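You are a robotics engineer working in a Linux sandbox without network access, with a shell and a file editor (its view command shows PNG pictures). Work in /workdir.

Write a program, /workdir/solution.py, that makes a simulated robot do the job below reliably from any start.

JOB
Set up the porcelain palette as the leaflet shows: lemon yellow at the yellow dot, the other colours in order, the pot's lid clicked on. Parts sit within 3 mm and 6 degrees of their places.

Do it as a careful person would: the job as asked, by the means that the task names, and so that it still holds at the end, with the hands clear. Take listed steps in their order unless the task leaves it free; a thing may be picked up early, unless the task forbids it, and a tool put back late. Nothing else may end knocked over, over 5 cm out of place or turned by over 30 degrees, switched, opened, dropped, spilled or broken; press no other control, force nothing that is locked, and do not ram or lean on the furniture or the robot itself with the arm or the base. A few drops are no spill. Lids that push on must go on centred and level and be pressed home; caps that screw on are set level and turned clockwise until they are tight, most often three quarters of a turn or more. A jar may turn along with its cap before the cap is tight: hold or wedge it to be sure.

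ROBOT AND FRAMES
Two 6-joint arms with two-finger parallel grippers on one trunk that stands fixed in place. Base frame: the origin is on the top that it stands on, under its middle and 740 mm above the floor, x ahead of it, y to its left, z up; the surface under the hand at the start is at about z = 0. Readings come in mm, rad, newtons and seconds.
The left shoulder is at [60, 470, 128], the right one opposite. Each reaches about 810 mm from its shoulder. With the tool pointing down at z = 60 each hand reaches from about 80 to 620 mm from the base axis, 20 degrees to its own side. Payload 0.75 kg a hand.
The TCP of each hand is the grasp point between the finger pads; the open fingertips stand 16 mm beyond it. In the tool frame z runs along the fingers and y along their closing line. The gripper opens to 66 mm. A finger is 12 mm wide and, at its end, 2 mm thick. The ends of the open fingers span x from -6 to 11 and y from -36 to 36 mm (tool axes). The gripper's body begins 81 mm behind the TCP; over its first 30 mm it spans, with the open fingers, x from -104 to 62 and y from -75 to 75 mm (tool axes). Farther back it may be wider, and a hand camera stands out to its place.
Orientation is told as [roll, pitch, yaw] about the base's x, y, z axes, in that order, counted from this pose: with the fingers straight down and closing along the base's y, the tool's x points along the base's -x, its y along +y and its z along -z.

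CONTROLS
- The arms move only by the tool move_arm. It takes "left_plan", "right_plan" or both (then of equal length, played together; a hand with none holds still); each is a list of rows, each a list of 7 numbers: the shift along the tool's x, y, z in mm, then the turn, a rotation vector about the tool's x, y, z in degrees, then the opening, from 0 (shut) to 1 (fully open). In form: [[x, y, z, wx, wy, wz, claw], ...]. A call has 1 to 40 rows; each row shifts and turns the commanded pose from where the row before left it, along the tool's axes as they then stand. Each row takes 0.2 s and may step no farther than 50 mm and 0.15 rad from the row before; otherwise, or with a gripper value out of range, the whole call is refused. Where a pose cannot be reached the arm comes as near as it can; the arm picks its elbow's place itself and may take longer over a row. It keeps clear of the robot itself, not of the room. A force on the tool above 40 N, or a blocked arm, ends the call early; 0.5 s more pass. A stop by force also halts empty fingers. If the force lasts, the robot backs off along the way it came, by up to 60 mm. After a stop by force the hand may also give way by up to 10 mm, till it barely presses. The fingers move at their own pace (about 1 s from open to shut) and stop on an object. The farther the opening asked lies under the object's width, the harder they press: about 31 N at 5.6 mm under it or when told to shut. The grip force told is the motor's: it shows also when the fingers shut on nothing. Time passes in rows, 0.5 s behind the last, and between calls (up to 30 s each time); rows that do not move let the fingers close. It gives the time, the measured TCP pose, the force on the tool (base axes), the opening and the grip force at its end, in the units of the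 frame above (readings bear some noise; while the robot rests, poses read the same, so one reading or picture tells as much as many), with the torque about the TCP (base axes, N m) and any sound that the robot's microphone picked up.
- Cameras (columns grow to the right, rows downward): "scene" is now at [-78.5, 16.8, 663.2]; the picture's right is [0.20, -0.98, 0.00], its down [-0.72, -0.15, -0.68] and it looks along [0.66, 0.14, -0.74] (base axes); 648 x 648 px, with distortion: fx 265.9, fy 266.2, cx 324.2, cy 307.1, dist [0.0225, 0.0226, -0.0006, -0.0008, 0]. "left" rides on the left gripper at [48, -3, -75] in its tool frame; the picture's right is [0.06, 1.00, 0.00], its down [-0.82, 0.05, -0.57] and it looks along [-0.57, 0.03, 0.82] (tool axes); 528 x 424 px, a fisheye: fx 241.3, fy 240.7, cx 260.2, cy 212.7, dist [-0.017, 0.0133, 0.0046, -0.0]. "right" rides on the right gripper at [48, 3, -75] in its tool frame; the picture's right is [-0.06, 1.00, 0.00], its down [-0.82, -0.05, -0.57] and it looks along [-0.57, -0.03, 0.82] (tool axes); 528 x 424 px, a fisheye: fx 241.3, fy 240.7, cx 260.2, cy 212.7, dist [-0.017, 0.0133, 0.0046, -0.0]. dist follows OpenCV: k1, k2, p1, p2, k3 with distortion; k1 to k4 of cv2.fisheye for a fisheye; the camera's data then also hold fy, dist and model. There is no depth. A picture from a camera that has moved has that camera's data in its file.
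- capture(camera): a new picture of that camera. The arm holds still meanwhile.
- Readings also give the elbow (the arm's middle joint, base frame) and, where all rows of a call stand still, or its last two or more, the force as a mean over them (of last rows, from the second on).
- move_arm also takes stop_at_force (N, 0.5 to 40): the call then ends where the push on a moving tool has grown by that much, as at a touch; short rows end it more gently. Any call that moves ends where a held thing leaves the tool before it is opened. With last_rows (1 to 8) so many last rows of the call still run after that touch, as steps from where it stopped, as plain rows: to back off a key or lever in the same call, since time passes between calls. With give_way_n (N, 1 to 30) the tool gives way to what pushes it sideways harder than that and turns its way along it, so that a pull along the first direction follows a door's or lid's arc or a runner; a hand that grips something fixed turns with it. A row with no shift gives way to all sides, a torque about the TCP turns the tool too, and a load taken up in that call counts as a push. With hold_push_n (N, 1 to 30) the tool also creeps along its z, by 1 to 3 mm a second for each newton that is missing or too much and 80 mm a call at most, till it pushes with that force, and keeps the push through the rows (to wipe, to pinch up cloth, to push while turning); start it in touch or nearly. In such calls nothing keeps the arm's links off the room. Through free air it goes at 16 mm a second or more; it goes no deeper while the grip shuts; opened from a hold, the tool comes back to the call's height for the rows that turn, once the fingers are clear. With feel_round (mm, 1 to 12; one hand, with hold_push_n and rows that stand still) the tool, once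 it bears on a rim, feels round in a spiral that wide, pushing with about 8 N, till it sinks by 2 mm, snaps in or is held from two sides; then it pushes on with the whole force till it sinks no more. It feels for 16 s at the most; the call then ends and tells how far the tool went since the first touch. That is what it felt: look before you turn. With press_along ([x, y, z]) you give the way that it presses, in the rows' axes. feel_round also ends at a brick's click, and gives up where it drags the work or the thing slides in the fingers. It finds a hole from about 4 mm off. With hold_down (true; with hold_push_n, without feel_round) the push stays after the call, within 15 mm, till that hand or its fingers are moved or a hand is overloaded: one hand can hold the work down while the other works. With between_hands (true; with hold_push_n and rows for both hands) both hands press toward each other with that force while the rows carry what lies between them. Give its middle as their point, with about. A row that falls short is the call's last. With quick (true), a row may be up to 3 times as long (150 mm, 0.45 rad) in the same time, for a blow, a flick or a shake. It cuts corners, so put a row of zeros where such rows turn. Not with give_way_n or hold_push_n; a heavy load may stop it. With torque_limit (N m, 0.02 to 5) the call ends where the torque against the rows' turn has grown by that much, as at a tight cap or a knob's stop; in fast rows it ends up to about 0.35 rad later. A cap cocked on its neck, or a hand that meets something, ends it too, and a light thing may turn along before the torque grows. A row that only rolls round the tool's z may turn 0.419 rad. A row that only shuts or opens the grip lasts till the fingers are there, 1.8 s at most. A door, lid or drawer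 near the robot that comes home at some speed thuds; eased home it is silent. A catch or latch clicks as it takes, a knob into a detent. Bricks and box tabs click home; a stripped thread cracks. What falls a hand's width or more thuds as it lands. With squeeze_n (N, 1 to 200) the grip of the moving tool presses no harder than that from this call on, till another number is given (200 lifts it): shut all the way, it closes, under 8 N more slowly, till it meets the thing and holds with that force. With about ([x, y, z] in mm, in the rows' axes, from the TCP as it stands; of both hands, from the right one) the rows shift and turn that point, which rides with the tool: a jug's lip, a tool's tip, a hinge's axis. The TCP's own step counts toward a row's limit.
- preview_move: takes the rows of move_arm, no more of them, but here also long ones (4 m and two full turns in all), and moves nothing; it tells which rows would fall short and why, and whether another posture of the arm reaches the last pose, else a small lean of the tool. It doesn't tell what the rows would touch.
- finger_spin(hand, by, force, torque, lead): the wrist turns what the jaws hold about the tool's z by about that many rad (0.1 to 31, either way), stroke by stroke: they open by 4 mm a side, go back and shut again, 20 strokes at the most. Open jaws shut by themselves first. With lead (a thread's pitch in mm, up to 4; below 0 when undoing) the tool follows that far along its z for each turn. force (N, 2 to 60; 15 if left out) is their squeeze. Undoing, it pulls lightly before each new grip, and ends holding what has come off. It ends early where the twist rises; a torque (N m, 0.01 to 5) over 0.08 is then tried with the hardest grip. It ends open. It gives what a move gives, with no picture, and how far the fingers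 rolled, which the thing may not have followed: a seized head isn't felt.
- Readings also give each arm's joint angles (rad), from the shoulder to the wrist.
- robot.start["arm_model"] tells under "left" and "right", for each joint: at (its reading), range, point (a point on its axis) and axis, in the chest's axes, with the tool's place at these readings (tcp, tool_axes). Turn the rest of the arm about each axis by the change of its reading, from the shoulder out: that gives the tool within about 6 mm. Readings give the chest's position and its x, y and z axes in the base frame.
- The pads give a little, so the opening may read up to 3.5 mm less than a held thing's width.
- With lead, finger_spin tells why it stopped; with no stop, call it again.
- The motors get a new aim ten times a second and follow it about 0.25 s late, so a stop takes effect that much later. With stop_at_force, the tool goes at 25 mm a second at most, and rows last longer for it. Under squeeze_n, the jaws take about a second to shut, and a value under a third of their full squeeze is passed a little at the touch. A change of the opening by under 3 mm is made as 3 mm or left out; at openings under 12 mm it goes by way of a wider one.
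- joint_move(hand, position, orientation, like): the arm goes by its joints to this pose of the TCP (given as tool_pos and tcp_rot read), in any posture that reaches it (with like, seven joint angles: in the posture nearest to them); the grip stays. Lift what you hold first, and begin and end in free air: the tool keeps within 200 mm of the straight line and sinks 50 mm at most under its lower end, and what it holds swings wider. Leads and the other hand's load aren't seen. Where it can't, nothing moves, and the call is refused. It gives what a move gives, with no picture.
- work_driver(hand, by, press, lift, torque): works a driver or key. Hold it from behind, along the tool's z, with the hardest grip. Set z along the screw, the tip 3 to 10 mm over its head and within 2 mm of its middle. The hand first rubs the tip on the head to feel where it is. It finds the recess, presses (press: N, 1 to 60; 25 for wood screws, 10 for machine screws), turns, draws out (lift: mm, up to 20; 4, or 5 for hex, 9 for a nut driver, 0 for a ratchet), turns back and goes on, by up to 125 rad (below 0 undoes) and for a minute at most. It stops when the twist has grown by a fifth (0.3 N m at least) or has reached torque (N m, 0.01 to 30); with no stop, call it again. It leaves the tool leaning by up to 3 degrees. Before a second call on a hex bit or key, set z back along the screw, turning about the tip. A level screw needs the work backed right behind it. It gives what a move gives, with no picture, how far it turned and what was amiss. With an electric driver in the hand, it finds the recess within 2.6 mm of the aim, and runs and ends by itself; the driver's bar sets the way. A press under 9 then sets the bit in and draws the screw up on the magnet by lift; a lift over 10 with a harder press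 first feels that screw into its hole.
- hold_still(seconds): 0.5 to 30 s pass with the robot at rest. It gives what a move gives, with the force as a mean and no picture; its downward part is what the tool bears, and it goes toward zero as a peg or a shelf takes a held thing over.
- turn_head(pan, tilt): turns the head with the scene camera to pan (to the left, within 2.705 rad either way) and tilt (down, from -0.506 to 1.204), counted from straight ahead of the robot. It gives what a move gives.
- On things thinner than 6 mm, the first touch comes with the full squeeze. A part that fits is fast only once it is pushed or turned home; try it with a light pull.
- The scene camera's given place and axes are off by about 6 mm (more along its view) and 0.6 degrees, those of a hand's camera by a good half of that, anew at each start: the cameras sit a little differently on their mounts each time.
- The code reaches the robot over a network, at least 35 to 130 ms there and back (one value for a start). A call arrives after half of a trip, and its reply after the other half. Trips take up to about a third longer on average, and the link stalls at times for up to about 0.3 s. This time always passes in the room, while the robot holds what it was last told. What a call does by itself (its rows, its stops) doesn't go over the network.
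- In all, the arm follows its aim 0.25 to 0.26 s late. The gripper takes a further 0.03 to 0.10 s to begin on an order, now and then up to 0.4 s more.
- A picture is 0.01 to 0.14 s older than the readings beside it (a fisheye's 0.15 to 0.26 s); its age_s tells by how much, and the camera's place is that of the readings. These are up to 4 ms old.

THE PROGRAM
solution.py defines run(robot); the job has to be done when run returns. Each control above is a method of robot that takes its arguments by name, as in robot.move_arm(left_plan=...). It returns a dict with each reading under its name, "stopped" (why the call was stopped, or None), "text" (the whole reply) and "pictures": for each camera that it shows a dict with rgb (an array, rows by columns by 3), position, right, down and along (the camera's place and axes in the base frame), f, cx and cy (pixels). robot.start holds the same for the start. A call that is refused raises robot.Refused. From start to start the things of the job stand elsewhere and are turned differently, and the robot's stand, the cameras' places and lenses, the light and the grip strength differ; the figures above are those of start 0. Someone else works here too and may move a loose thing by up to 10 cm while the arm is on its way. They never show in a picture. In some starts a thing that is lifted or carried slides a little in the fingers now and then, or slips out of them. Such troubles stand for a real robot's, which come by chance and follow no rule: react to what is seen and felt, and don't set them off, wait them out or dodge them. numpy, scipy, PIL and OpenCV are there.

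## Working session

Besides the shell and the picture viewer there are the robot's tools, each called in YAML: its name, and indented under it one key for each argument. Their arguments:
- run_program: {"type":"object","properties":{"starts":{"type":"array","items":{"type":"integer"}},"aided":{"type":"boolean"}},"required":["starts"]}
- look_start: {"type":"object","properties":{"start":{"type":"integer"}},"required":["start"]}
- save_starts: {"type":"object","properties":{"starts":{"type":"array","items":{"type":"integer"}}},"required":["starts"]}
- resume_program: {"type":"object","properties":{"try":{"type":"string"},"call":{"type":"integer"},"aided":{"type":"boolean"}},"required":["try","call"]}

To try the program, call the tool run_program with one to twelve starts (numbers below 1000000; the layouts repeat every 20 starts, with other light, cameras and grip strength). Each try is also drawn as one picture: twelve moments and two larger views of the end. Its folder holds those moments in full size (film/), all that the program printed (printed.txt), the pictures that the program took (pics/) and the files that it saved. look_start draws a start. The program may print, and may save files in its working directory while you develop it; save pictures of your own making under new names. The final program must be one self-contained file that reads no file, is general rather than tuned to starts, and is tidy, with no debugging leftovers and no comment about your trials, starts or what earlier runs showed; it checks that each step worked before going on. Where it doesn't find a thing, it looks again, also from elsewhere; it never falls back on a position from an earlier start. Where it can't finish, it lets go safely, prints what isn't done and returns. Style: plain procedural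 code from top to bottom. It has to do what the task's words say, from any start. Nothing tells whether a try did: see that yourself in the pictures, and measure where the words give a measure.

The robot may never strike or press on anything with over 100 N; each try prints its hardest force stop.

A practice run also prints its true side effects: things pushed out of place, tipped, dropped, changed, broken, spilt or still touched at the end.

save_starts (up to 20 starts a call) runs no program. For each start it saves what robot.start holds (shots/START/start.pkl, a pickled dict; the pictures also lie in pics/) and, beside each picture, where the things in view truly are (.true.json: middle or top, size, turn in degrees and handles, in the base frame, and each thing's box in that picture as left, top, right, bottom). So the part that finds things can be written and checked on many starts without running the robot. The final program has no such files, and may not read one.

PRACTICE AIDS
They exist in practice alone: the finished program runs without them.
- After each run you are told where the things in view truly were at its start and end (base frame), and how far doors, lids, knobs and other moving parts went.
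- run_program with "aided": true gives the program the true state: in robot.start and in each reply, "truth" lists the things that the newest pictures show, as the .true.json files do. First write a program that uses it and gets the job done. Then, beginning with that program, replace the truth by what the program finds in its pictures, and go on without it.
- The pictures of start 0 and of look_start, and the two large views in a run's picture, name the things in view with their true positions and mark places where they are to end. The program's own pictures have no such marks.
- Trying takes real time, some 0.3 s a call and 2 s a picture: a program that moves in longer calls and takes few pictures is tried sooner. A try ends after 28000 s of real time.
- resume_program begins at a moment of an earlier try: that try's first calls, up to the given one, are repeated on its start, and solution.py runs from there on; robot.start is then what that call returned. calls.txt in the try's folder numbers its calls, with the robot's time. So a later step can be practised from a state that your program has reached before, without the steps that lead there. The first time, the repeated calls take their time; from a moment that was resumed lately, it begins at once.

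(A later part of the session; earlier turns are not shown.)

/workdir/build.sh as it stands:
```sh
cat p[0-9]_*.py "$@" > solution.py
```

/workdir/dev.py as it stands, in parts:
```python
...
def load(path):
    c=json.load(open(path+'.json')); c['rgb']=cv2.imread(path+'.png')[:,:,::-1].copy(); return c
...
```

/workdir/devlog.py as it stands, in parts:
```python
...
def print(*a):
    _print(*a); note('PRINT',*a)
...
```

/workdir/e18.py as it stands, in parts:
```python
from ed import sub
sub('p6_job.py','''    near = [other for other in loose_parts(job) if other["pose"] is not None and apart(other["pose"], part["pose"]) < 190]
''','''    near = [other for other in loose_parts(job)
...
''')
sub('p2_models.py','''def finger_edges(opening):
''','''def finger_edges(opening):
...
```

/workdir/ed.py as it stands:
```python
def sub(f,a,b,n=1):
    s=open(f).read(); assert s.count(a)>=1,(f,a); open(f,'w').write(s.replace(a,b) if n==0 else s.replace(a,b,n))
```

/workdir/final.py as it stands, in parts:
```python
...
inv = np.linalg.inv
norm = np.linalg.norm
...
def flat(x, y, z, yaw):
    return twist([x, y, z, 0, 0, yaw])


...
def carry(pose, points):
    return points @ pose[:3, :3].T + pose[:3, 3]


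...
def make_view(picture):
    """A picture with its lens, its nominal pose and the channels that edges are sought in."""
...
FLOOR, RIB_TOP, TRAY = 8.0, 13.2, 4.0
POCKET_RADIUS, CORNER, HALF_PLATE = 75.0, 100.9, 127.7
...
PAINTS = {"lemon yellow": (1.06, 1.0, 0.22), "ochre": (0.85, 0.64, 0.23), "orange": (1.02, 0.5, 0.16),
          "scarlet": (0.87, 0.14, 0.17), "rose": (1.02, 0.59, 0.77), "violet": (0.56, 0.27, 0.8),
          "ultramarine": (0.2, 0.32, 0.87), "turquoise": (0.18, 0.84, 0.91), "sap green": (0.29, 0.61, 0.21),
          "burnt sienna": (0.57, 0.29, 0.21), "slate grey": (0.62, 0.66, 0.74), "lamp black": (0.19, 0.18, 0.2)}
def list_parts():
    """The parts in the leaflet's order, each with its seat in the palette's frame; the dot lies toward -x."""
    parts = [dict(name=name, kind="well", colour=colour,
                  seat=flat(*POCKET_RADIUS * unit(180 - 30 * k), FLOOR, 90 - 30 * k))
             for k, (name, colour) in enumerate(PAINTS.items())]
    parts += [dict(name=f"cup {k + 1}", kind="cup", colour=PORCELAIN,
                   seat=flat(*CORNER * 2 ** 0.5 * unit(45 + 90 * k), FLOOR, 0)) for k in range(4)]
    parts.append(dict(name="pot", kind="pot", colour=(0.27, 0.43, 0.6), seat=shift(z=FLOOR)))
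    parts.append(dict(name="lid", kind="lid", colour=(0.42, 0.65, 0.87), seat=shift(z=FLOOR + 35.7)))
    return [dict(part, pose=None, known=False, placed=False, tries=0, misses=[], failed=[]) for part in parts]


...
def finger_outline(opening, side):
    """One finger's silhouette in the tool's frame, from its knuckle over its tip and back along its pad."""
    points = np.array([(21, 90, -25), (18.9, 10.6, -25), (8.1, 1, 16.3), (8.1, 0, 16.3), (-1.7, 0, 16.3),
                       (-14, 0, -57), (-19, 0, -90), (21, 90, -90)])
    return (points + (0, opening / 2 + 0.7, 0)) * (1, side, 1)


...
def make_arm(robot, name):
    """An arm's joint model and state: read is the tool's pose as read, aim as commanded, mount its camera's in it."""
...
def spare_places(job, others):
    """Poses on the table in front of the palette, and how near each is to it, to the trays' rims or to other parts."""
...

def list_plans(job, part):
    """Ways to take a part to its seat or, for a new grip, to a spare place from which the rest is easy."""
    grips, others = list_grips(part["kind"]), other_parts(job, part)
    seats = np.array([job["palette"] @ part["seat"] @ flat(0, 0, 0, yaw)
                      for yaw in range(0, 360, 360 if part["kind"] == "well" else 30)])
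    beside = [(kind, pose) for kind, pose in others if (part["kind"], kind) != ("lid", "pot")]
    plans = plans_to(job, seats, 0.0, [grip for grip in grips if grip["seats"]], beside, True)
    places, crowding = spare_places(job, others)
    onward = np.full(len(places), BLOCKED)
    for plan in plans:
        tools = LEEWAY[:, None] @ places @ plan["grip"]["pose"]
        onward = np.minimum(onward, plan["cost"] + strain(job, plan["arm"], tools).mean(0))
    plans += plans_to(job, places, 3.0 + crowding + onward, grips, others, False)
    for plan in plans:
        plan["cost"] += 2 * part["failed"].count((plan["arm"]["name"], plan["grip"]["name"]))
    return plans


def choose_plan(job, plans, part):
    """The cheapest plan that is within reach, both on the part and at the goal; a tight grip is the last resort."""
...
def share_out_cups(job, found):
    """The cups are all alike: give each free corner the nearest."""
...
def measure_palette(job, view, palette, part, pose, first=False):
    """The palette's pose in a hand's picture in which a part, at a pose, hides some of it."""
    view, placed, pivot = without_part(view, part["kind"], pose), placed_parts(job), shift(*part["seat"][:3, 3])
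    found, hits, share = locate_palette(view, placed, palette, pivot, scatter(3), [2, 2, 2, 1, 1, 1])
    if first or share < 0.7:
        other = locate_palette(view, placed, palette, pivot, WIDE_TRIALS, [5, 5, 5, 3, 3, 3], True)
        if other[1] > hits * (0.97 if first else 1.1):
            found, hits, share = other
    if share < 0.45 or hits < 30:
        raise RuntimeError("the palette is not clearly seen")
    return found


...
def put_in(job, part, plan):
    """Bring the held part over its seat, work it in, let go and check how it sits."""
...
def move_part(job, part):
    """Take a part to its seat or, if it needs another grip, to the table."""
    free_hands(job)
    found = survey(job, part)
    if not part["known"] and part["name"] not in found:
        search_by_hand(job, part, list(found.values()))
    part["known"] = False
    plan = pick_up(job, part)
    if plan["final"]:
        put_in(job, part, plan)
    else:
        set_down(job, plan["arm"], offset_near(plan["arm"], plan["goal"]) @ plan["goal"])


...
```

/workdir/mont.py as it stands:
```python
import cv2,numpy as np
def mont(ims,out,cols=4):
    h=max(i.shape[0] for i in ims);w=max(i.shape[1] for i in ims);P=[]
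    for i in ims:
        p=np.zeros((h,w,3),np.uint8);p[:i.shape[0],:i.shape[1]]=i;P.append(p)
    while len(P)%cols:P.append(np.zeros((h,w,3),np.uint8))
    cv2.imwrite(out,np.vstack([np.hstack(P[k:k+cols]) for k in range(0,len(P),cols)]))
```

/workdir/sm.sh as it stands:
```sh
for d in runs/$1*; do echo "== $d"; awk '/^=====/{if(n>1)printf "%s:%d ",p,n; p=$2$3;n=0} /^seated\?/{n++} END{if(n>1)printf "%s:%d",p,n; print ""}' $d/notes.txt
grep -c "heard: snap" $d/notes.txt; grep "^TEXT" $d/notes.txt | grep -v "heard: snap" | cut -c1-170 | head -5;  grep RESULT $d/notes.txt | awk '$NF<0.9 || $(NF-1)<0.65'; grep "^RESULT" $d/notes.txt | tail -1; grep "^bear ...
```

View /workdir/v/a.png

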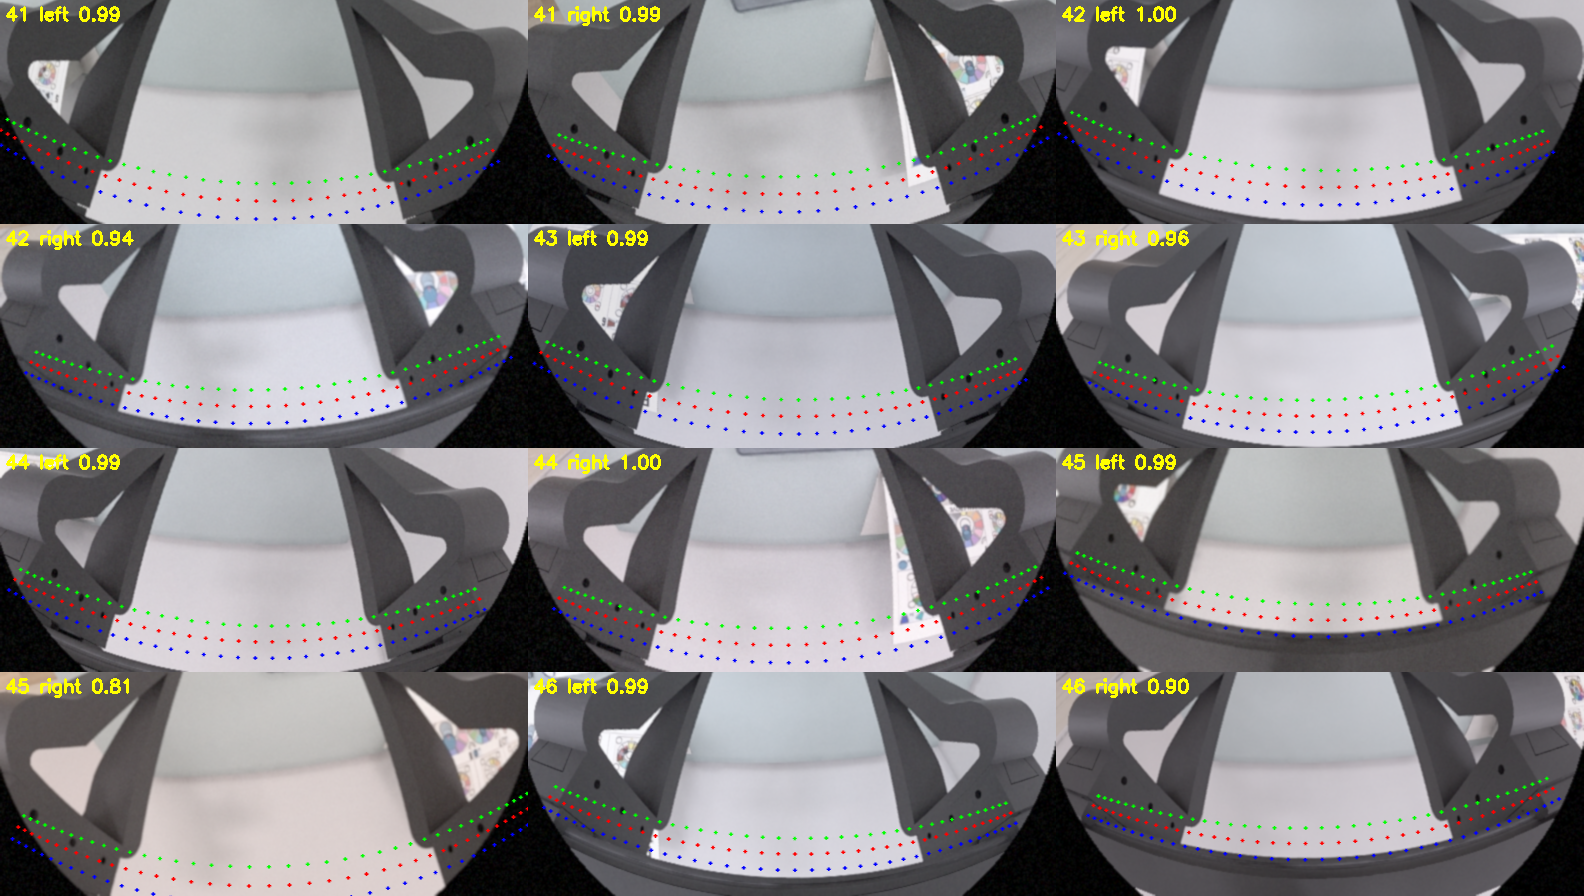

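```bash
cd /workdir && cat p5_plan.py | sed -n 1,30p; cat > t74.py <<'E'
import sys
from dev import *
exec(open('final.py').read())
class R0: pass
can_reach=lambda *a:True
_lg=list_grips
def table(tag):
    for s in range(20):
        r=R0();r.start=pickle.load(open(f'shots/{s}/start.pkl','rb'))
        job=dict(robot=r,arms=[make_arm(r,n) for n in ('right','left')],parts=list_parts(),palette=None,trays=[],leaflet=0.)
        if s not in CACHE:
            v=make_view(r.start['pictures']['scene']);T=json.load(open(glob.glob(f'shots/{s}/pics/*scene*.true.json')[0]));T=T if isinstance(T,list) else T.get('things',T)
            CACHE[s]=T
        T=CACHE[s];g=lambda k:[t for t in T if k in t['name']]
        p=g('palette')[0];pal=flat(*p['middle'][:2],0,p['turn']+90 if 'turn' in p else p['turn_deg']+90);job['palette']=pal
        job['leaflet']=pal[0,3]+HALF_PLATE*abs(pal[0,:2]).sum()+5
        W={n:np.array(g(n)[0]['middle']) for n in PAINTS if g(n)}
        if len(W)<12: print(s,'hidden');continue
        ex=lambda a,b:flat(*(2*W[a]-W[b])[:2],TRAY,0)
        cups=[ex('turquoise','rose'),ex('slate grey','orange'),ex('ultramarine','violet'),ex('scarlet','ochre')]
        job['trays']=[flat(*w[:2],TRAY,0) for w in W.values()]+cups
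        for q in job['parts'][:12]: q['placed']=True
        job['parts'][16]['pose']=ex('lemon yellow','sap green');job['parts'][17]['pose']=ex('lamp black','burnt sienna')
        for q,c in zip(job['parts'][12:16],cups): q['pose']=c
        share_out_cups(job,{q['name']:0 for q in job['parts']})
        out=[]
        for q in job['parts'][12:16]:
            txt=''
            for _ in range(3):
                try: pl=choose_plan(job,list_plans(job,q),q)
                except RuntimeError: txt+='NONE';break
                t=pl['goal']@pl['grip']['pose'];w=t[:3,3]-200*t[:3,2]-pl['arm']['point'][1]
                if pl['final']: txt+=f"{pl['arm']['name'][0]} {pl['grip']['name'][1]:3d} {norm(w+(0,0,45)):.0f} {pl['cost']:.1f}";break
                txt+='> ';q['pose']=pl['goal']
            q['placed']=True;out.append(txt.rjust(20))
        print(tag,s,pal[:2,3].round(),*out)
CACHE={}
if __name__=='__main__':
    print(open(glob.glob('shots/0/pics/*scene*.true.json')[0]).read()[:500])
    table('now')
E
python t74.py
```

```text
# ---------------------------------------------------------------- choosing grips

BLOCKED = 100.0
BODY = np.array([(x, y, -81.0) for x in (-104, -62, -20, 20, 62) for y in (-75, -37, 0, 37, 75)])
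FLANKS = np.array([(x, y, -81.0) for x in (-35, 35) for y in (-75, 75)] + [(-20, 0, -200), (20, 0, -200)])
TIP_HEIGHT = dict(well=9.5, cup=9.5, pot=28.0, lid=2.5)
LEEWAY = np.array([shift(*15 * unit(angle)) for angle in range(0, 360, 90)])


def list_grips(kind):
    """Ways to hold a kind of part: the tool's pose in its frame, the width held, a cost, and if it can be seated so."""
    grips = []
    for yaw in range(0, 360, 90 if kind == "well" else 30):
        across = kind == "well" and yaw % 180 == 90
        width = 2 * RADIUS[kind] if kind != "well" else 39.0 if across else 50.0
        for lean in (0, 10, -10, 20, -20, -28):
            pose = flat(0, 0, TIP_HEIGHT[kind] + 4, yaw) @ DOWN @ twist([0, 0, 0, 0, lean, 0]) @ shift(-3, 0, -12.3)
            cost = (lean / 20) ** 2 + 0.5 * across
            grips.append(dict(name=(yaw, lean), pose=pose, width=width, cost=cost, seats=not across))
    return grips


def finger_room(pose, grip, others):
    """The least gap between the other parts and the closed fingers or the gripper's body, on a part at a pose."""
    fingers = [(x, side * (grip["width"] / 2 + thickness), z) for side in (-1, 1)
               for x, thickness, z in ((-2, 2, 16), (3, 2, 16), (8, 2, 16), (-4, 4, 4), (11, 4, 4),
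                                       (-8, 9, -14), (16, 9, -14))]
    tool, room = pose @ grip["pose"], 30.0
    points = np.vstack([carry(tool, np.array(fingers, float)), carry(tool, BODY) - (0, 0, 12)])
    for kind, other in others:
{"time_s": 0.0, "things": [{"name": "porcelain palette", "centre": [329.0, 70.0, 7.0], "size": [258.0, 258.0, 14.0], "yaw": -90.0, "tilt": 0, "foot_top_z": [0.0, 14.0], "box": [281, 317, 383, 410]}, {"name": "lemon yellow paint well", "centre": [308.0, 392.0, 14.0], "size": [49.0, 50.0, 20.0], "yaw": -95.0, "tilt": 0, "foot_top_z": [4.0, 24.0], "box": [218, 333, 239, 352]}, {"name": "ochre paint well", "centre": [242.0, -307.0, 14.0], "size": [49.0, 50.0, 20.0], "yaw": -90.0, "tilt": 0, "foot_toTraceback (most recent call last):
  File "/workdir/t74.py", line 40, in <module>
    table('now')
    ~~~~~^^^^^^^
  File "/workdir/t74.py", line 15, in table
    p=g('palette')[0];pal=flat(*p['middle'][:2],0,p['turn']+90 if 'turn' in p else p['turn_deg']+90);job['palette']=pal
                                ~^^^^^^^^^^
KeyError: 'middle'
```

```bash
cd /workdir && sed -i "s/'middle'/'centre'/g; s/p\['turn'\]+90 if 'turn' in p else p\['turn_deg'\]+90/p['yaw']+90/" t74.py && sed -i "s/    print(open(glob.*//" t74.py && cat >> t74.py <<'E'
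    def list_grips(kind):
        G=_lg(kind)
        for g in G:
            if kind=='cup' and g['name'][1]<0: g['cost']*=2
        return G
    table('x2')
E
python t74.py
```

```text
now 0 [329.  70.]        l   0 497 0.0        l   0 374 0.0        r   0 495 0.0        r  20 546 1.3
now 1 [ 323. -117.]        l -28 540 2.1        l   0 528 0.0        r   0 337 0.0        r   0 458 0.0
now 2 [351.  -7.]        l  10 542 0.4        l   0 447 0.0        r   0 439 0.0        r -10 524 0.2
now 3 [342.  82.]        l   0 488 0.0        l   0 376 0.0        r   0 506 0.0        r -20 555 1.7
now 4 [ 331. -127.]        l -28 539 2.1        l -10 524 0.2        r   0 334 0.0        r   0 470 0.0
now 5 [344. -28.]        l  10 552 0.7        l   0 459 0.0        r   0 417 0.0        r   0 527 0.0
now 6 [352.  76.]        l   0 499 0.0        l   0 385 0.0        r   0 505 0.0        r -20 557 1.8
now 7 [351.  80.]        l   0 523 0.1        l   0 378 0.0        r   0 516 0.0        r -20 533 1.0
now 8 [347.  67.]        l   0 510 0.0        l   0 387 0.0        r   0 498 0.0        r -20 536 1.5
now 9 [333.  65.]        l   0 509 0.0        l   0 379 0.0        r   0 493 0.0        r -20 521 1.2
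now 10 [329.  92.]        l   0 493 0.0        l   0 355 0.0        r   0 516 0.0        r -20 535 1.1
now 11 [328.  35.]        l   0 536 0.2        l   0 398 0.0        r   0 470 0.0        r -10 527 0.3
now 12 [338. -16.]        l  10 539 0.4        l   0 449 0.0        r   0 426 0.0        r   0 530 0.0
now 13 [334.  14.]        l   0 541 0.2        l   0 420 0.0        r   0 449 0.0        r  10 523 0.2
now 14 [330.  74.]        l   0 495 0.0        l   0 375 0.0        r   0 497 0.0        r -20 533 1.3
now 15 [349.  79.]        l   0 495 0.0        l   0 382 0.0        r   0 506 0.0        r -20 557 1.8
now 16 [300.  88.]        l   0 451 0.0        l   0 352 0.0        r   0 497 0.0        r -20 536 1.2
now 17 [ 306. -130.]        l -20 544 1.2        l -10 522 0.2        r  10 304 0.2        r  10 440 0.2
now 18 [333.  71.]        l   0 510 0.0        l   0 373 0.0        r   0 500 0.0        r -20 520 1.0
now 19 [331.  42.]        l   0 522 0.0        l   0 396 0.0        r   0 472 0.0        r  10 547 0.6
x2 0 [329.  70.]        l   0 497 0.0        l   0 374 0.0        r   0 495 0.0        r  20 546 1.3
x2 1 [ 323. -117.]        l -20 569 3.4        l   0 528 0.0        r   0 337 0.0        r   0 458 0.0
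x2 2 [351.  -7.]        l  10 542 0.4        l   0 444 0.0        r   0 439 0.0        r  10 520 0.2
x2 3 [342.  82.]        l   0 488 0.0        l   0 376 0.0        r   0 506 0.0        r  20 570 2.3
x2 4 [ 331. -127.]        l  20 568 3.7        l  10 520 0.2        r   0 334 0.0        r   0 470 0.0
x2 5 [344. -28.]        l  10 552 0.7        l   0 459 0.0        r   0 417 0.0        r   0 527 0.0
x2 6 [352.  76.]        l   0 499 0.0        l   0 385 0.0        r   0 505 0.0        r  20 571 2.4
x2 7 [351.  80.]        l   0 523 0.1        l   0 378 0.0        r   0 516 0.0        r  20 542 1.3
x2 8 [347.  67.]        l   0 510 0.0        l   0 387 0.0        r   0 498 0.0        r  20 555 1.6
x2 9 [333.  65.]        l   0 509 0.0        l   0 379 0.0        r   0 493 0.0        r  10 560 1.2
x2 10 [329.  92.]        l   0 493 0.0        l   0 355 0.0        r   0 516 0.0        r  20 545 1.7
x2 11 [328.  35.]        l   0 536 0.2        l   0 398 0.0        r   0 470 0.0        r  10 530 0.3
x2 12 [338. -16.]        l  10 539 0.4        l   0 449 0.0        r   0 426 0.0        r   0 530 0.0
x2 13 [334.  14.]        l   0 541 0.2        l   0 420 0.0        r   0 449 0.0        r  10 523 0.2
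x2 14 [330.  74.]        l   0 495 0.0        l   0 375 0.0        r   0 497 0.0        r  20 552 1.5
x2 15 [349.  79.]        l   0 495 0.0        l   0 382 0.0        r   0 506 0.0        r  20 571 2.4
x2 16 [300.  88.]        l   0 451 0.0        l   0 352 0.0        r   0 497 0.0        r  20 554 1.6
x2 17 [ 306. -130.]        l  20 549 1.8        l  10 518 0.3        r  10 304 0.2        r  10 440 0.2
x2 18 [333.  71.]        l   0 510 0.0        l   0 373 0.0        r   0 500 0.0        r  10 559 1.1
x2 19 [331.  42.]        l   0 522 0.0        l   0 396 0.0        r   0 472 0.0        r  10 547 0.6
```

```bash
cd /workdir && mkdir -p old3 && cp p?_*.py final.py old3/ && cat ed.py && cat > e19.py <<'E'
from ed import sub
sub('p2_models.py','''    """One finger's silhouette in the tool's frame, from its knuckle over its tip and back along its pad."""''',
'''    """One finger's silhouette in the tool's frame: from its knuckle over its tip, along its pad and over the palm."""''')
sub('p2_models.py','''(-14, 0, -57), (-19, 0, -90), (21, 90, -90)])''','''(-14, 0, -57), (-16, 0, -66), (-19, -40, -66), (-19, -40, -100), (21, 90, -100)])''')
sub('p6_job.py','if share < 0.45 or hits < 30:','if share < 0.45 or hits * share < 15:')
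sub('p2_models.py','tries=0, misses=[], failed=[]) for part in parts]','tries=0, misses=[], failed=[], balked=[])\n            for part in parts]')
sub('p5_plan.py','''    places, crowding = spare_places(job, others)
''','''    for plan in plans:
        plan["cost"] = CARE[part["kind"]] * (plan["cost"] + part["balked"].count(stance(plan)))
    places, crowding = spare_places(job, others)
''')
sub('p5_plan.py','''def list_plans(job, part):
    """Ways to take a part to its seat or, for a new grip, to a spare place from which the rest is easy."""''','''def stance(plan):
    return plan["arm"]["name"], plan["grip"]["name"][1]


def list_plans(job, part):
    """Ways to take a part to its seat or, for a new grip, to a spare place from which the rest is easy.

    An easy posture counts most for the cups, from whose corners the hand's camera sees little of the palette.
    """''')
sub('p5_plan.py','''LEEWAY =''','''CARE = dict(well=1.0, cup=5.0, pot=1.0, lid=1.0)
LEEWAY =''')
sub('p6_job.py','''    if plan["final"]:
        put_in(job, part, plan)''','''    if plan["final"]:
        part["balked"].append(stance(plan))
        put_in(job, part, plan)''')
E
grep -n "finger_outline(opening, side):" -A5 p2_models.py | head; grep -n "tries=0" p?_*.py; python e19.py && python mkfinal.py && sed -i '/    def list_grips(kind):/,$d' t74.py && python t74.py
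```

```text
def sub(f,a,b,n=1):
    s=open(f).read(); assert s.count(a)>=1,(f,a); open(f,'w').write(s.replace(a,b) if n==0 else s.replace(a,b,n))
130:def finger_outline(opening, side):
131-    """One finger's silhouette in the tool's frame, from its knuckle over its tip and back along its pad."""
132-    points = np.array([(21, 90, -25), (18.9, 10.6, -25), (8.1, 1, 16.3), (8.1, 0, 16.3), (-1.7, 0, 16.3),
133-                       (-14, 0, -57), (-19, 0, -90), (21, 90, -90)])
134-    return (points + (0, opening / 2 + 0.7, 0)) * (1, side, 1)
135-
p2_models.py:24:    return [dict(part, pose=None, known=False, placed=False, tries=0, misses=[], failed=[]) for part in parts]
unused top set()
1377 lines; no docstring: ['frame', 'is_free']
now 0 [329.  70.]        l   0 497 0.0        l   0 374 0.0        r   0 495 0.0        r  20 546 6.5
now 1 [ 323. -117.]      > r -20 536 5.5        l   0 528 0.0        r   0 337 0.0        r   0 458 0.0
now 2 [351.  -7.]        l  10 542 2.2        l   0 447 0.0        r   0 439 0.0        r -10 524 1.2
now 3 [342.  82.]        l   0 488 0.0        l   0 376 0.0        r   0 506 0.0        r -20 555 8.6
now 4 [ 331. -127.]      > r -20 533 6.5        l -10 524 1.2        r   0 334 0.0        r   0 470 0.0
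now 5 [344. -28.]        l  10 552 3.7        l   0 459 0.0        r   0 417 0.0        r   0 527 0.0
now 6 [352.  76.]        l   0 499 0.0        l   0 385 0.0        r   0 505 0.0        r -20 557 9.1
now 7 [351.  80.]        l   0 523 0.3        l   0 378 0.0        r   0 516 0.0        r -20 533 5.2
now 8 [347.  67.]        l   0 510 0.0        l   0 387 0.0        r   0 498 0.0        r -20 536 7.3
now 9 [333.  65.]        l   0 509 0.0        l   0 379 0.0        r   0 493 0.0        r -20 521 5.9
now 10 [329.  92.]        l   0 493 0.1        l   0 355 0.0        r   0 516 0.0        r -20 535 5.5
now 11 [328.  35.]        l   0 536 0.8        l   0 398 0.0        r   0 470 0.0        r -10 527 1.3
now 12 [338. -16.]        l  10 539 1.9        l   0 449 0.0        r   0 426 0.0        r   0 530 0.1
now 13 [334.  14.]        l   0 541 1.0        l   0 420 0.0        r   0 449 0.0        r  10 523 1.2
now 14 [330.  74.]        l   0 495 0.0        l   0 375 0.0        r   0 497 0.0        r -20 533 6.7
now 15 [349.  79.]        l   0 495 0.0        l   0 382 0.0        r   0 506 0.0        r -20 557 9.1
now 16 [300.  88.]        l   0 451 0.0        l   0 352 0.0        r   0 497 0.0        r -20 536 5.8
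now 17 [ 306. -130.]        l -20 544 6.2        l -10 522 1.2        r   0 318 0.0        r   0 460 0.3
now 18 [333.  71.]        l   0 510 0.1        l   0 373 0.0        r   0 500 0.0        r -20 520 5.0
now 19 [331.  42.]        l   0 522 0.0        l   0 396 0.0        r   0 472 0.0        r  10 547 2.8
```

```bash
cd /workdir && sh build.sh devlog.py && python -c "import solution"
```

```text
(no output)
```

run_program:
  starts: [41,44,45]

```text
start 41: the program ran to its end; ended at 1373 s after 726 calls; force stops 0; side effects: none; picture: runs/034_start41/film.png
truly, at the start (base frame, mm): porcelain palette middle [323.0, -117.0, 7.0], turned -95.0 degrees; lemon yellow paint well middle [304.0, 207.0, 14.0], turned -88.0 degrees; ochre paint well middle [253.0, -515.0, 14.0], turned -85.0 degrees; orange paint well middle [206.0, 277.0, 14.0], turned -78.0 degrees; scarlet paint well middle [341.0, -508.0, 14.0], turned 90.0 degrees; rose paint well middle [227.0, 115.0, 14.0], turned -83.0 degrees; violet paint well middle [239.0, -352.0, 14.0], turned -80.0 degrees; ultramarine paint well middle [327.0, -345.0, 14.0], turned 90.0 degrees; turquoise paint well middle [314.0, 126.0, 14.0], turned 97.0 degrees; sap green paint well middle [216.0, 196.0, 14.0], turned 102.0 degrees; burnt sienna paint well middle [246.0, -434.0, 14.0], turned 90.0 degrees; slate grey paint well middle [293.0, 289.0, 14.0], turned 97.0 degrees; lamp black paint well middle [334.0, -426.0, 14.0], turned -80.0 degrees; small mixing cup middle [380.0, 300.0, 14.0], turned -83.0 degrees; small mixing cup middle [401.0, 137.0, 14.0], turned -83.0 degrees; small mixing cup middle [415.0, -337.0, 14.0], turned -85.0 degrees
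truly, at the end (base frame, mm): porcelain palette middle [323.0, -117.0, 7.0], turned -95.0 degrees; lemon yellow paint well middle [249.0, -111.0, 18.0], turned 85.0 degrees; ochre paint well middle [261.0, -74.0, 18.0], turned 55.0 degrees; orange paint well middle [291.0, -49.0, 18.0], turned 25.0 degrees; scarlet paint well middle [329.0, -43.0, 18.0], turned -4.0 degrees; rose paint well middle [366.0, -55.0, 18.0], turned -34.0 degrees; violet paint well middle [391.0, -85.0, 18.0], turned -64.0 degrees; ultramarine paint well middle [398.0, -123.0, 18.0], turned -94.0 degrees; turquoise paint well middle [385.0, -161.0, 18.0], turned -125.0 degrees; sap green paint well middle [356.0, -185.0, 18.0], turned -155.0 degrees; burnt sienna paint well middle [318.0, -191.0, 18.0], turned 176.0 degrees; slate grey paint well middle [281.0, -178.0, 18.0], turned 145.0 degrees; lamp black paint well middle [256.0, -150.0, 18.0], turned 115.0 degrees; small mixing cup middle [231.0, -8.0, 18.0], turned 38.0 degrees; small mixing cup middle [432.0, -25.0, 18.0], turned -112.0 degrees; small mixing cup middle [214.0, -210.0, 18.0], turned -84.0 degrees
slate grey: stopped in row 6 (right hand): the held thing left the tool; the commanded pose is now the measured one
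The palette is set up.

start 44: the program ran to its end; ended at 1564 s after 818 calls; force stops 0; side effects: none; picture: runs/034_start44/film.png
truly, at the start (base frame, mm): porcelain palette middle [331.0, -127.0, 7.0], turned -90.0 degrees; lemon yellow paint well middle [314.0, 187.0, 14.0], turned -91.0 degrees; ochre paint well middle [254.0, -515.0, 14.0], turned -88.0 degrees; orange paint well middle [220.0, 263.0, 14.0], turned -81.0 degrees; scarlet paint well middle [342.0, -512.0, 14.0], turned 87.0 degrees; rose paint well middle [232.0, 99.0, 14.0], turned -86.0 degrees; violet paint well middle [248.0, -351.0, 14.0], turned -83.0 degrees; ultramarine paint well middle [336.0, -348.0, 14.0], turned 87.0 degrees; turquoise paint well middle [320.0, 105.0, 14.0], turned 94.0 degrees; sap green paint well middle [226.0, 181.0, 14.0], turned 99.0 degrees; burnt sienna paint well middle [251.0, -433.0, 14.0], turned 87.0 degrees; slate grey paint well middle [308.0, 269.0, 14.0], turned 94.0 degrees; lamp black paint well middle [339.0, -430.0, 14.0], turned -83.0 degrees; small mixing cup middle [396.0, 275.0, 14.0], turned -86.0 degrees; small mixing cup middle [408.0, 112.0, 14.0], turned -86.0 degrees; small mixing cup middle [424.0, -344.0, 14.0], turned -88.0 degrees
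truly, at the end (base frame, mm): porcelain palette middle [331.0, -127.0, 7.0], turned -90.0 degrees; lemon yellow paint well middle [256.0, -127.0, 18.0], turned 89.0 degrees; ochre paint well middle [266.0, -89.0, 18.0], turned 59.0 degrees; orange paint well middle [294.0, -63.0, 18.0], turned 30.0 degrees; scarlet paint well middle [331.0, -53.0, 18.0], turned 0.0 degrees; rose paint well middle [368.0, -63.0, 18.0], turned -31.0 degrees; violet paint well middle [397.0, -90.0, 18.0], turned -60.0 degrees; ultramarine paint well middle [406.0, -128.0, 18.0], turned -90.0 degrees; turquoise paint well middle [395.0, -166.0, 18.0], turned -120.0 degrees; sap green paint well middle [368.0, -192.0, 18.0], turned -150.0 degrees; burnt sienna paint well middle [330.0, -203.0, 18.0], turned -180.0 degrees; slate grey paint well middle [293.0, -193.0, 18.0], turned 150.0 degrees; lamp black paint well middle [266.0, -165.0, 18.0], turned 120.0 degrees; small mixing cup middle [231.0, -26.0, 18.0], turned -115.0 degrees; small mixing cup middle [433.0, -28.0, 18.0], turned -28.0 degrees; small mixing cup middle [229.0, -228.0, 18.0], turned -91.0 degrees
lemon yellow: does not sit in its place
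slate grey: not clearly seen
The palette is set up.

start 45: the program ran to its end; ended at 1461 s after 752 calls; force stops 0; side effects: none; picture: runs/034_start45/film.png
truly, at the start (base frame, mm): porcelain palette middle [344.0, -28.0, 7.0], turned -93.0 degrees; lemon yellow paint well middle [306.0, 277.0, 14.0], turned -92.0 degrees; ochre paint well middle [246.0, -411.0, 14.0], turned -89.0 degrees; orange paint well middle [214.0, 354.0, 14.0], turned -82.0 degrees; scarlet paint well middle [334.0, -410.0, 14.0], turned 86.0 degrees; rose paint well middle [223.0, 190.0, 14.0], turned -87.0 degrees; violet paint well middle [244.0, -247.0, 14.0], turned -84.0 degrees; ultramarine paint well middle [332.0, -246.0, 14.0], turned 86.0 degrees; turquoise paint well middle [311.0, 195.0, 14.0], turned 93.0 degrees; sap green paint well middle [219.0, 272.0, 14.0], turned 98.0 degrees; burnt sienna paint well middle [245.0, -329.0, 14.0], turned 86.0 degrees; slate grey paint well middle [302.0, 359.0, 14.0], turned 93.0 degrees; lamp black paint well middle [333.0, -328.0, 14.0], turned -84.0 degrees; small mixing cup middle [389.0, 364.0, 14.0], turned -87.0 degrees; small mixing cup middle [399.0, 200.0, 14.0], turned -87.0 degrees; small mixing cup middle [420.0, -244.0, 14.0], turned -89.0 degrees
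truly, at the end (base frame, mm): porcelain palette middle [344.0, -28.0, 7.0], turned -93.0 degrees; lemon yellow paint well middle [269.0, -24.0, 18.0], turned 87.0 degrees; ochre paint well middle [281.0, 14.0, 18.0], turned 57.0 degrees; orange paint well middle [310.0, 39.0, 18.0], turned 27.0 degrees; scarlet paint well middle [348.0, 47.0, 18.0], turned -3.0 degrees; rose paint well middle [385.0, 35.0, 18.0], turned -33.0 degrees; violet paint well middle [411.0, 6.0, 18.0], turned -63.0 degrees; ultramarine paint well middle [419.0, -32.0, 18.0], turned -93.0 degrees; turquoise paint well middle [407.0, -70.0, 18.0], turned -123.0 degrees; sap green paint well middle [377.0, -96.0, 18.0], turned -153.0 degrees; burnt sienna paint well middle [340.0, -103.0, 18.0], turned 176.0 degrees; slate grey paint well middle [303.0, -91.0, 18.0], turned 147.0 degrees; lamp black paint well middle [277.0, -63.0, 18.0], turned 117.0 degrees; small mixing cup middle [249.0, 78.0, 18.0], turned -88.0 degrees; small mixing cup middle [451.0, 67.0, 18.0], turned -89.0 degrees; small mixing cup middle [237.0, -124.0, 18.0], turned -26.0 degrees
cup 2: not clearly seen
The palette is set up.
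```

```bash
cd /workdir; sh sm.sh 034; awk '/^===== ochre/{exit} 1' runs/034_start44/notes.txt | cut -c1-150 | head -90; echo ...; for r in 41 44 45; do awk '/^===== cup 1/{f=1} /^===== pot/{f=0} f' runs/034_start$r/notes.txt | grep -E "^(=====|seated|RESULT|palette)" | cut -c1-100 | awk '/^palette/{p=p" "$(NF-1)"/"$NF;next}{if(p)print "   pal"p; p=""; print}'; done
```

```text
== runs/034_start41

1
TEXT 417 move_arm stopped in row 6 (right hand): the held thing left the tool; the commanded pose is now the measured one ['stopped in row 6 (right hand): the held thing 
RESULT lemon yellow [-0.4 -0.  -0.3 -0.   0.1 -0.1] 56 0.57 1.04
RESULT pot [ 1.2 -1.7  0.2 -0.8 -0.7 -0. ] 50 0.78 0.88
RESULT lid [-0.1 -0.9 -1.  -0.4  0.4 -0. ] 51 0.98 0.98
bear 17 0.00 [-1.1 -1.1 -1.2] [2.87, 3.71, 15.57]
== runs/034_start44
lemonyellow:2 
1
RESULT lemon yellow [ 3.1  0.6  2.1 -0.9 -0.8  0.7] 57 0.58 0.95
RESULT lid [-0.4 -1.  -1.5  0.4  0.4 -0. ] 50 0.96 0.98
bear 11 0.00 [-0.7 -1.5 -0.5] [4.58, 5.45, 13.36]
== runs/034_start45
pot:2 
1
RESULT cup 1 [ 0.5 -0.5 -4.4  0.2  0.8 -0. ] 91 0.95 0.64
RESULT lid [-0.2 -0.6 -0.1  0.   0.  -0. ] 46 0.96 1.02
bear 11 0.00 [-2.3 -1.  -1.6] [5.54, 10.3, 13.67]
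#view 0 call 4
mount [ 48.2   1.9 -74.8] 1.00
#view 1 call 8
mount [ 52.6  -0.8 -76.9] 1.00
===== lemon yellow
#view 2 call 15
survey [ 330.8 -132.5] -0.66 18 18 1.01
plan left 2.73 True (180, -28) [ 255.8 -131.7] 89.34
#view 3 call 19
found 4.00 {'sap green': 1.16, 'orange': 0.97, 'lemon yellow': 0.91, 'slate grey': 0.64, 'pot': 0.5, 'cup 2': 0.58}
colour [104.3  94.9  11.8] 0.00
colour [105.6  96.7  12.2] 0.00
first [307.2 183.4   3.5] [-10.8  -0.6  -0.5] [1.5 1.9] -91.55 105 0.94
plan left 1.83 True (180, -28) [ 255.8 -131.7] 89.34
settle [-0.1 -0.1 -0.9] [ 0.3 -1.   0.2 -0.9  0.2 -0.2] [ 1.   0.5  1.6 -0.2  1.5  2.6]
#view 4 call 23
second [309.  184.5   3.4] [1.8 1.6] -91.15 78 0.80 30.00
settle [-0.7 -0.1 -1.1] [-0.6 -2.6  0.4 -0.6 -0.4 -0.3] [ 1.   0.5  1.6 -0.2  1.4  2.6]
gripped 49.10 30.40
#view 5 call 27
held [-0.9 -0.5  0.3 -0.   0.4  0.2] [24, 42] 0.66 49.10
settle [1.1 1.1 2. ] [ 0.7  1.3 -1.   1.7 -3.1 -0.6] [ 1.2  0.7  1.1  0.2  0.9 -0.5]
#view 6 call 29
held [-0.3  0.6 -0.4 -0.4 -0.2  0.5] [37, 43] 0.58 49.10
palette [11.3  6.2  2.8 -0.4  0.2 -0.3] 213 0.78
settle [ 1.5 -1.3 -0.8] [ 2.2 -2.7  3.2 -0.4  0.2  0.9] [ 1.2  0.7  1.1  0.2  0.9 -0.5]
settle [-0.5  1.  -3.5] [ 1.9 -4.9 -0.9 -0.5  2.   0.9] [ 1.2  0.7  1.1  0.2  0.9 -0.5]
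#view 7 call 32
held [-0.3  0.4 -0.3 -0.1 -0.2  0.1] [36, 38] 0.56 49.10
palette [ 0.2  0.3 -0.1  0.  -0.1  0.1] 205 0.81
off [ 0.8  0.8 -3.4  0.2 -0.3 -0. ]
settle [-1.4  0.3  7.1] [ 0.4  6.1 -2.8  0.6 -3.5  1.4] [ 1.2  0.8  1.1  0.2  0.8 -0.5]
settle [ 2.4 -1.8  1.7] [ 2.5  3.4  5.  -0.3 -2.8  0. ] [ 1.2  0.8  1.1  0.2  0.8 -0.5]
settle [-1.3  0.3 -2.3] [ 0.9  1.   4.2  0.5 -3.6  0.7] [ 1.2  0.8  1.1  0.2  0.8 -0.5]
settle [-1.7  0.1 -1.9] [-1.  -1.4  4.5  0.7 -5.9 -1.6] [ 1.2  0.8  1.1  0.2  0.8 -0.5]
#view 8 call 37
held [ 0.1  0.7 -0.2 -0.2 -0.3  0.3] [38, 42] 0.59 49.10
palette [ 0.3 -0.6 -0.4  0.1 -0.   0.3] 128 0.74
off [ 0.8  2.2 -1.6  0.2 -0.2 -0.3]
settle [-0.4  0.8 -0.8] [-1.1 -0.2  1.   0.3 -3.5 -0.3] [ 1.2  0.8  1.1  0.2  0.8 -0.5]
settle [ 1.8 -0.2  1.9] [ 0.3  1.9  1.3  2.6 -1.3 -4. ] [ 1.2  0.8  1.1  0.2  0.8 -0.5]
settle [ 0.5 -0.5 -0.5] [ 0.4  1.9  0.1  2.6  2.2 -3.3] [ 1.2  0.8  1.1  0.2  0.8 -0.5]
settle [-1.3 -0.   0.8] [-0.1  2.2  1.   1.8 -0.4 -2. ] [ 1.2  0.8  1.1  0.2  0.8 -0.5]
#view 9 call 42
held [ 0.3  0.4 -0.1 -0.7 -0.4  0.4] [35, 40] 0.55 49.10
palette [-0.2  0.4  0.3 -0.2 -0.  -0.1] 138 0.72
off [-0.4  1.1  0.5  0.1 -0.3 -0.1]
settle [ 0.4 -0.6 -0.5] [ 0.   1.1  2.   1.5  0.4 -3.3] [ 1.2  0.8  1.1  0.2  0.8 -0.5]
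settle [ 0.1 -0.1 -0.5] [-0.1  0.   3.6  2.5 -0.9 -3.7] [ 1.2  0.8  1.1  0.2  0.8 -0.5]
#view 10 call 45
held [ 0.2  0.5 -0.1 -0.5 -0.3  0.4] [37, 42] 0.58 49.10
palette [ 0.1  0.2  0.1 -0.1  0.1 -0.1] 135 0.71
off [-0.2 -0.  -0.7 -0.2 -0.2  0.1]
bear 4 0 [-0.7  1.5 -0.7] [-2.97, 6.5, 0.51]
height 3.45
bear 4 1.50 [-0.4  1.2 -2.3] [2.4, -5.66, 0.9]
height 0.15
bear 7 0 [0.  0.2 0.1] [-2.07, 4.23, 2.82]
height 0.05
#view 11 call 49
held [ 0.1  0.6 -0.1 -0.3 -0.1  0.1] [36, 40] 0.56 49.10
palette [ 0.3  0.2 -0.   0.1  0.2  0. ] 97 0.75
seated? [ 1.2  0.7  0.1 -0.2  0.2  0.1]
#view 12 call 53
palette [-0.8 -0.6  0.9 -0.1 -0.2 -0.2] 180 0.77
RESULT lemon yellow [ 3.1  0.6  2.1 -0.9 -0.8  0.7] 57 0.58 0.95
PRINT lemon yellow: does not sit in its place
#view 13 call 57
survey [ 330.9 -132.4] -0.77 18 18 0.75
plan right 0.00 True (0, 0) [ 255.9 -131.4] 89.23
#view 14 call 61
found 10.08 {'lemon yellow': 0.88}
colour [75.3 68.1  9. ] 0.00
colour [75.2 68.1  9. ] 0.00
first [ 254.1 -122.9    7.6] [-1.1  5.6 -2.5] [ 0.7 -0.4] 87.15 102 0.91
plan right -1.00 True (0, 0) [ 255.9 -131.4] 89.23
settle [ 0.2 -0.9  0.6] [ 0.7  1.  -0.6  0.1 -0.8  1.5] [ 1.1  0.3  1.8  0.   1.1 -0.5]
#view 15 call 65
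second [ 254.2 -124.4    7.8] [1.  0.1] 87.22 97 0.87 30.00
settle [ 0.4  0.5 -1.2] [ 1.2 -1.2  1.  -0.7 -1.   3.2] [ 1.1  0.3  1.8  0.   1.  -0.5]
gripped 49.10 31.00
#view 16 call 69
held [-0.5 -0.2 -0.5 -0.1  0.5  0.2] [21, 49, 50, 49] 0.58 49.10
settle [-0.7 -0.7  0.5] [ 0.7 -0.3  0.5 -0.2 -2.7  1.7] [ 1.1  0.3  1.8  0.   1.1 -0.5]
#view 17 call 71
held [-0.4 -0.4  0.8 -0.4  0.4 -0.1] [50, 49] 0.59 49.10
palette [-0.7  2.6  2.3  0.8  0.3 -2.1] 360 0.90
settle [ 0.1  1.1 -0.2] [-0.2 -0.4  0.3  0.5 -0.  -0. ] [ 1.1  0.3  1.8  0.   1.1 -0.5]
#view 18 call 73
held [-0.3 -0.3  0.9 -0.2  0.2 -0.1] [51, 48] 0.60 49.10
...
===== cup 1
   pal 96/0.78 102/0.89 90/0.95 89/0.95 82/0.93
seated? [ 0.7  0.1  0.6  0.  -0.1  0.1]
   pal 91/0.96
RESULT cup 1 [-0.7 -0.2 -0.3 -0.   0.2 -0. ] 82 0.96 1.00
===== cup 2
   pal 245/0.87 165/0.81 113/0.68 118/0.70 91/0.61
seated? [-0.2 -0.3  0.3 -0.2  0.5 -0.2]
   pal 144/0.80
RESULT cup 2 [ 0.9  0.1  0.3  0.1 -1.8 -0. ] 79 0.90 0.95
===== cup 3
   pal 226/0.88 208/0.93 141/0.96 145/0.95 140/0.94 111/0.97
seated? [ 0.  -1.1  0.8 -0.4 -0.2 -0.1]
   pal 241/0.87
RESULT cup 3 [-0.  -0.7 -0.  -0.1  0.   0. ] 76 0.86 1.00
===== cup 4
   pal 202/0.94 169/0.92 121/0.93 121/0.94 102/0.94
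seated? [-0.4 -0.7  0.7 -1.  -1.1 -0.3]
   pal 211/0.83
RESULT cup 4 [ 0.4 -0.8  0.5 -1.7 -0.8 -0. ] 73 0.84 0.97
===== cup 1
   pal 97/0.83 92/0.82 75/0.81 76/0.82 74/0.81
seated? [ 0.8 -0.9  0.1  1.1  1.8  0.2]
   pal 88/0.91
RESULT cup 1 [-0.3 -0.8  0.1  0.1 -0.  -0. ] 81 0.95 1.00
===== cup 2
   pal 239/0.83 198/0.84 143/0.82 122/0.80
seated? [ 0.5  0.4 -0.1  0.3  0.3  0.5]
   pal 173/0.84
RESULT cup 2 [ 0.6 -0.3 -0.6 -1.6  0.8 -0. ] 86 0.97 0.95
===== cup 3
   pal 253/0.84 232/0.90 153/0.89 114/0.94
seated? [-0.1 -0.5 -1.   0.4 -0.1  0.2]
   pal 271/0.89
RESULT cup 3 [-0.2 -0.2 -0.  -0.1  0.   0. ] 82 0.94 1.00
===== cup 4
   pal 213/0.86 195/0.92 133/0.91 139/0.93 132/0.96 107/0.95
seated? [-0.4 -0.6 -0.1  0.   0.2  0.1]
   pal 237/0.94
RESULT cup 4 [ 0.5  0.8 -0.3 -0.1 -0.   0. ] 76 0.87 1.00
===== cup 1
   pal 181/0.78 165/0.77 116/0.68 91/0.69
seated? [-0.1  0.6 -3.2  0.1  0.1  0. ]
   pal 187/0.79
RESULT cup 1 [ 0.5 -0.5 -4.4  0.2  0.8 -0. ] 91 0.95 0.64
===== cup 2
   pal 206/0.84 199/0.86 144/0.90 122/0.92
seated? [ 0.1  0.7 -0.5  0.2  0.3  0. ]
   pal 239/0.89
RESULT cup 2 [-0.2  0.1 -0.1  0.1  1.6 -0. ] 81 0.93 0.98
===== cup 3
   pal 186/0.72 129/0.70 104/0.65 106/0.66 89/0.66
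seated? [ 0.2 -0.3  0.2 -0.2 -0.4 -0.5]
   pal 127/0.70
RESULT cup 3 [ 0.1  0.1  0.2  0.3 -1.6  0. ] 76 0.86 0.99
===== cup 4
   pal 153/0.71 160/0.68 130/0.87 127/0.83 98/0.82
seated? [ 0.8 -0.9  2.  -0.1 -0.1 -0.1]
   pal 240/0.79
RESULT cup 4 [ 0.7  1.3 -0.2 -0.1 -0.1 -0. ] 79 0.90 1.00
```

```bash
cd /workdir && cat > t75.py <<'E'
from dev import *
rows=[]
for d in sorted(glob.glob('runs/02[7-9]*')+glob.glob('runs/03[014]*')):
    L=pickle.load(open(d+'/log.pkl','rb'));last=None;seat=None;ids=[]
    for l in L:
        if l[0]=='hand': last=l;ids.append(l[1])
        if l[0]=='palette': pal=l[4][0]
        if l[0]!='note': continue
        a=l[1]
        if a[0]=='seated?': seat=a[1];eye=(last[3]@last[4])[:3,3];sid=last[1];rd=last[3]
        if a[0]=='RESULT' and seat is not None:
            P=[p for p in list_parts() if p['name']==a[1]][0];e=carry(inv(pal),eye)
            rows.append(dict(run=d[5:],name=a[1],kind=P['kind'],seat=seat,res=a[2],eye=e,s=P['seat'][:3,3],ids=ids[-5:],arm=last[2]))
pickle.dump(rows,open('res.pkl','wb'))
for k in ('well','cup','pot','lid'):
    r=[x for x in rows if x['kind']==k];print(k,len(r),'held z',np.percentile([x['seat'][2] for x in r],[0,5,25,50,75,95,100]),'res z',np.percentile([x['res'][2] for x in r],[0,5,25,50,75,95,100]))
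for x in rows:
    if x['res'][2]<-1.3 and x['kind']!='lid' or x['seat'][2]<-1.5: print(x['run'],x['name'],x['arm'],x['seat'][:3],x['res'][:3],(x['eye']*np.sign(x['s'])).round(),x['ids'])
E
python t75.py
```

```text
well 256 held z [-1.81 -0.4   0.09  0.37  0.73  1.31  2.44] res z [-1.99 -0.4  -0.22 -0.06  0.16  0.62  2.08]
cup 88 held z [-3.17 -1.06 -0.23  0.31  0.93  1.99  2.39] res z [-4.43 -1.33 -0.33 -0.04  0.24  1.37  2.86]
pot 21 held z [-1.89 -1.73 -0.18  0.27  1.13  1.91  2.44] res z [-2.62 -2.43 -0.75 -0.2   0.08  0.44  0.68]
lid 54 held z [-2.53 -1.91 -0.02  0.37  0.66  0.94  1.17] res z [-2.47 -2.02 -0.55 -0.34 -0.11  0.2   0.47]
027_start10 pot left [ 0.24  0.03 -1.73] [-0.79 -0.03 -2.43] [  0.   0. 122.] [204, 205, 206, 207, 208]
027_start11 lemon yellow left [-1.12  0.66 -1.81] [-0.08  0.33 -0.11] [ 76.  51. 111.] [6, 7, 8, 9, 10]
027_start9 lid right [ 6.42 -0.69 -2.53] [-0.29 -0.75  0.16] [ -0.  -0. 118.] [202, 203, 204, 205, 206]
027_start9 lid left [ 6.42 -0.69 -2.53] [-0.06 -0.26 -0.36] [ -0.  -0. 111.] [203, 204, 205, 206, 207]
027_start9 lid left [ 6.42 -0.69 -2.53] [-0.04  0.52 -1.95] [ -0.  -0. 110.] [204, 205, 206, 207, 208]
028_start16 cup 4 right [-0.76 -0.19 -0.99] [ 0.03  0.62 -1.47] [109. 103. 115.] [356, 357, 358, 359, 360]
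029_start16 pot left [ 0.34  0.01 -1.56] [-1.42 -0.34 -2.08] [  0.   0. 128.] [214, 215, 216, 217, 218]
029_start19 cup 4 right [ 0.32  0.65 -0.57] [ 0.08  0.66 -2.  ] [102.  68. 113.] [187, 188, 189, 190, 191]
029_start19 pot left [ 0.76 -0.05 -1.89] [-0.23  0.03 -2.62] [  0.   0. 128.] [196, 197, 198, 199, 200]
031_start15 cup 1 left [ 0.04  0.58 -1.19] [-0.66 -0.36 -1.34] [102.  55. 108.] [148, 149, 150, 151, 152]
031_start15 cup 1 left [-0.28 -0.69  0.44] [-0.29 -0.83 -1.31] [ 99.  57. 114.] [158, 159, 160, 161, 162]
031_start21 cup 3 right [-0.16 -1.1   0.23] [ 0.33  0.01 -1.72] [ 59. 105. 110.] [175, 176, 177, 178, 179]
031_start21 scarlet right [-0.5  -1.   -0.89] [-0.57 -0.8  -1.99] [ 26.  70. 114.] [225, 226, 227, 228, 229]
034_start41 lid right [-0.62 -0.68 -1.57] [-0.14 -0.76 -0.28] [ -0.  -0. 136.] [190, 191, 192, 193, 194]
034_start41 lid right [-0.62 -0.68 -1.57] [-0.08 -0.87 -1.04] [ -0.  -0. 136.] [191, 192, 193, 194, 195]
034_start45 cup 1 left [-0.15  0.57 -3.17] [ 0.51 -0.52 -4.43] [111. 103. 121.] [134, 135, 136, 137, 138]
```

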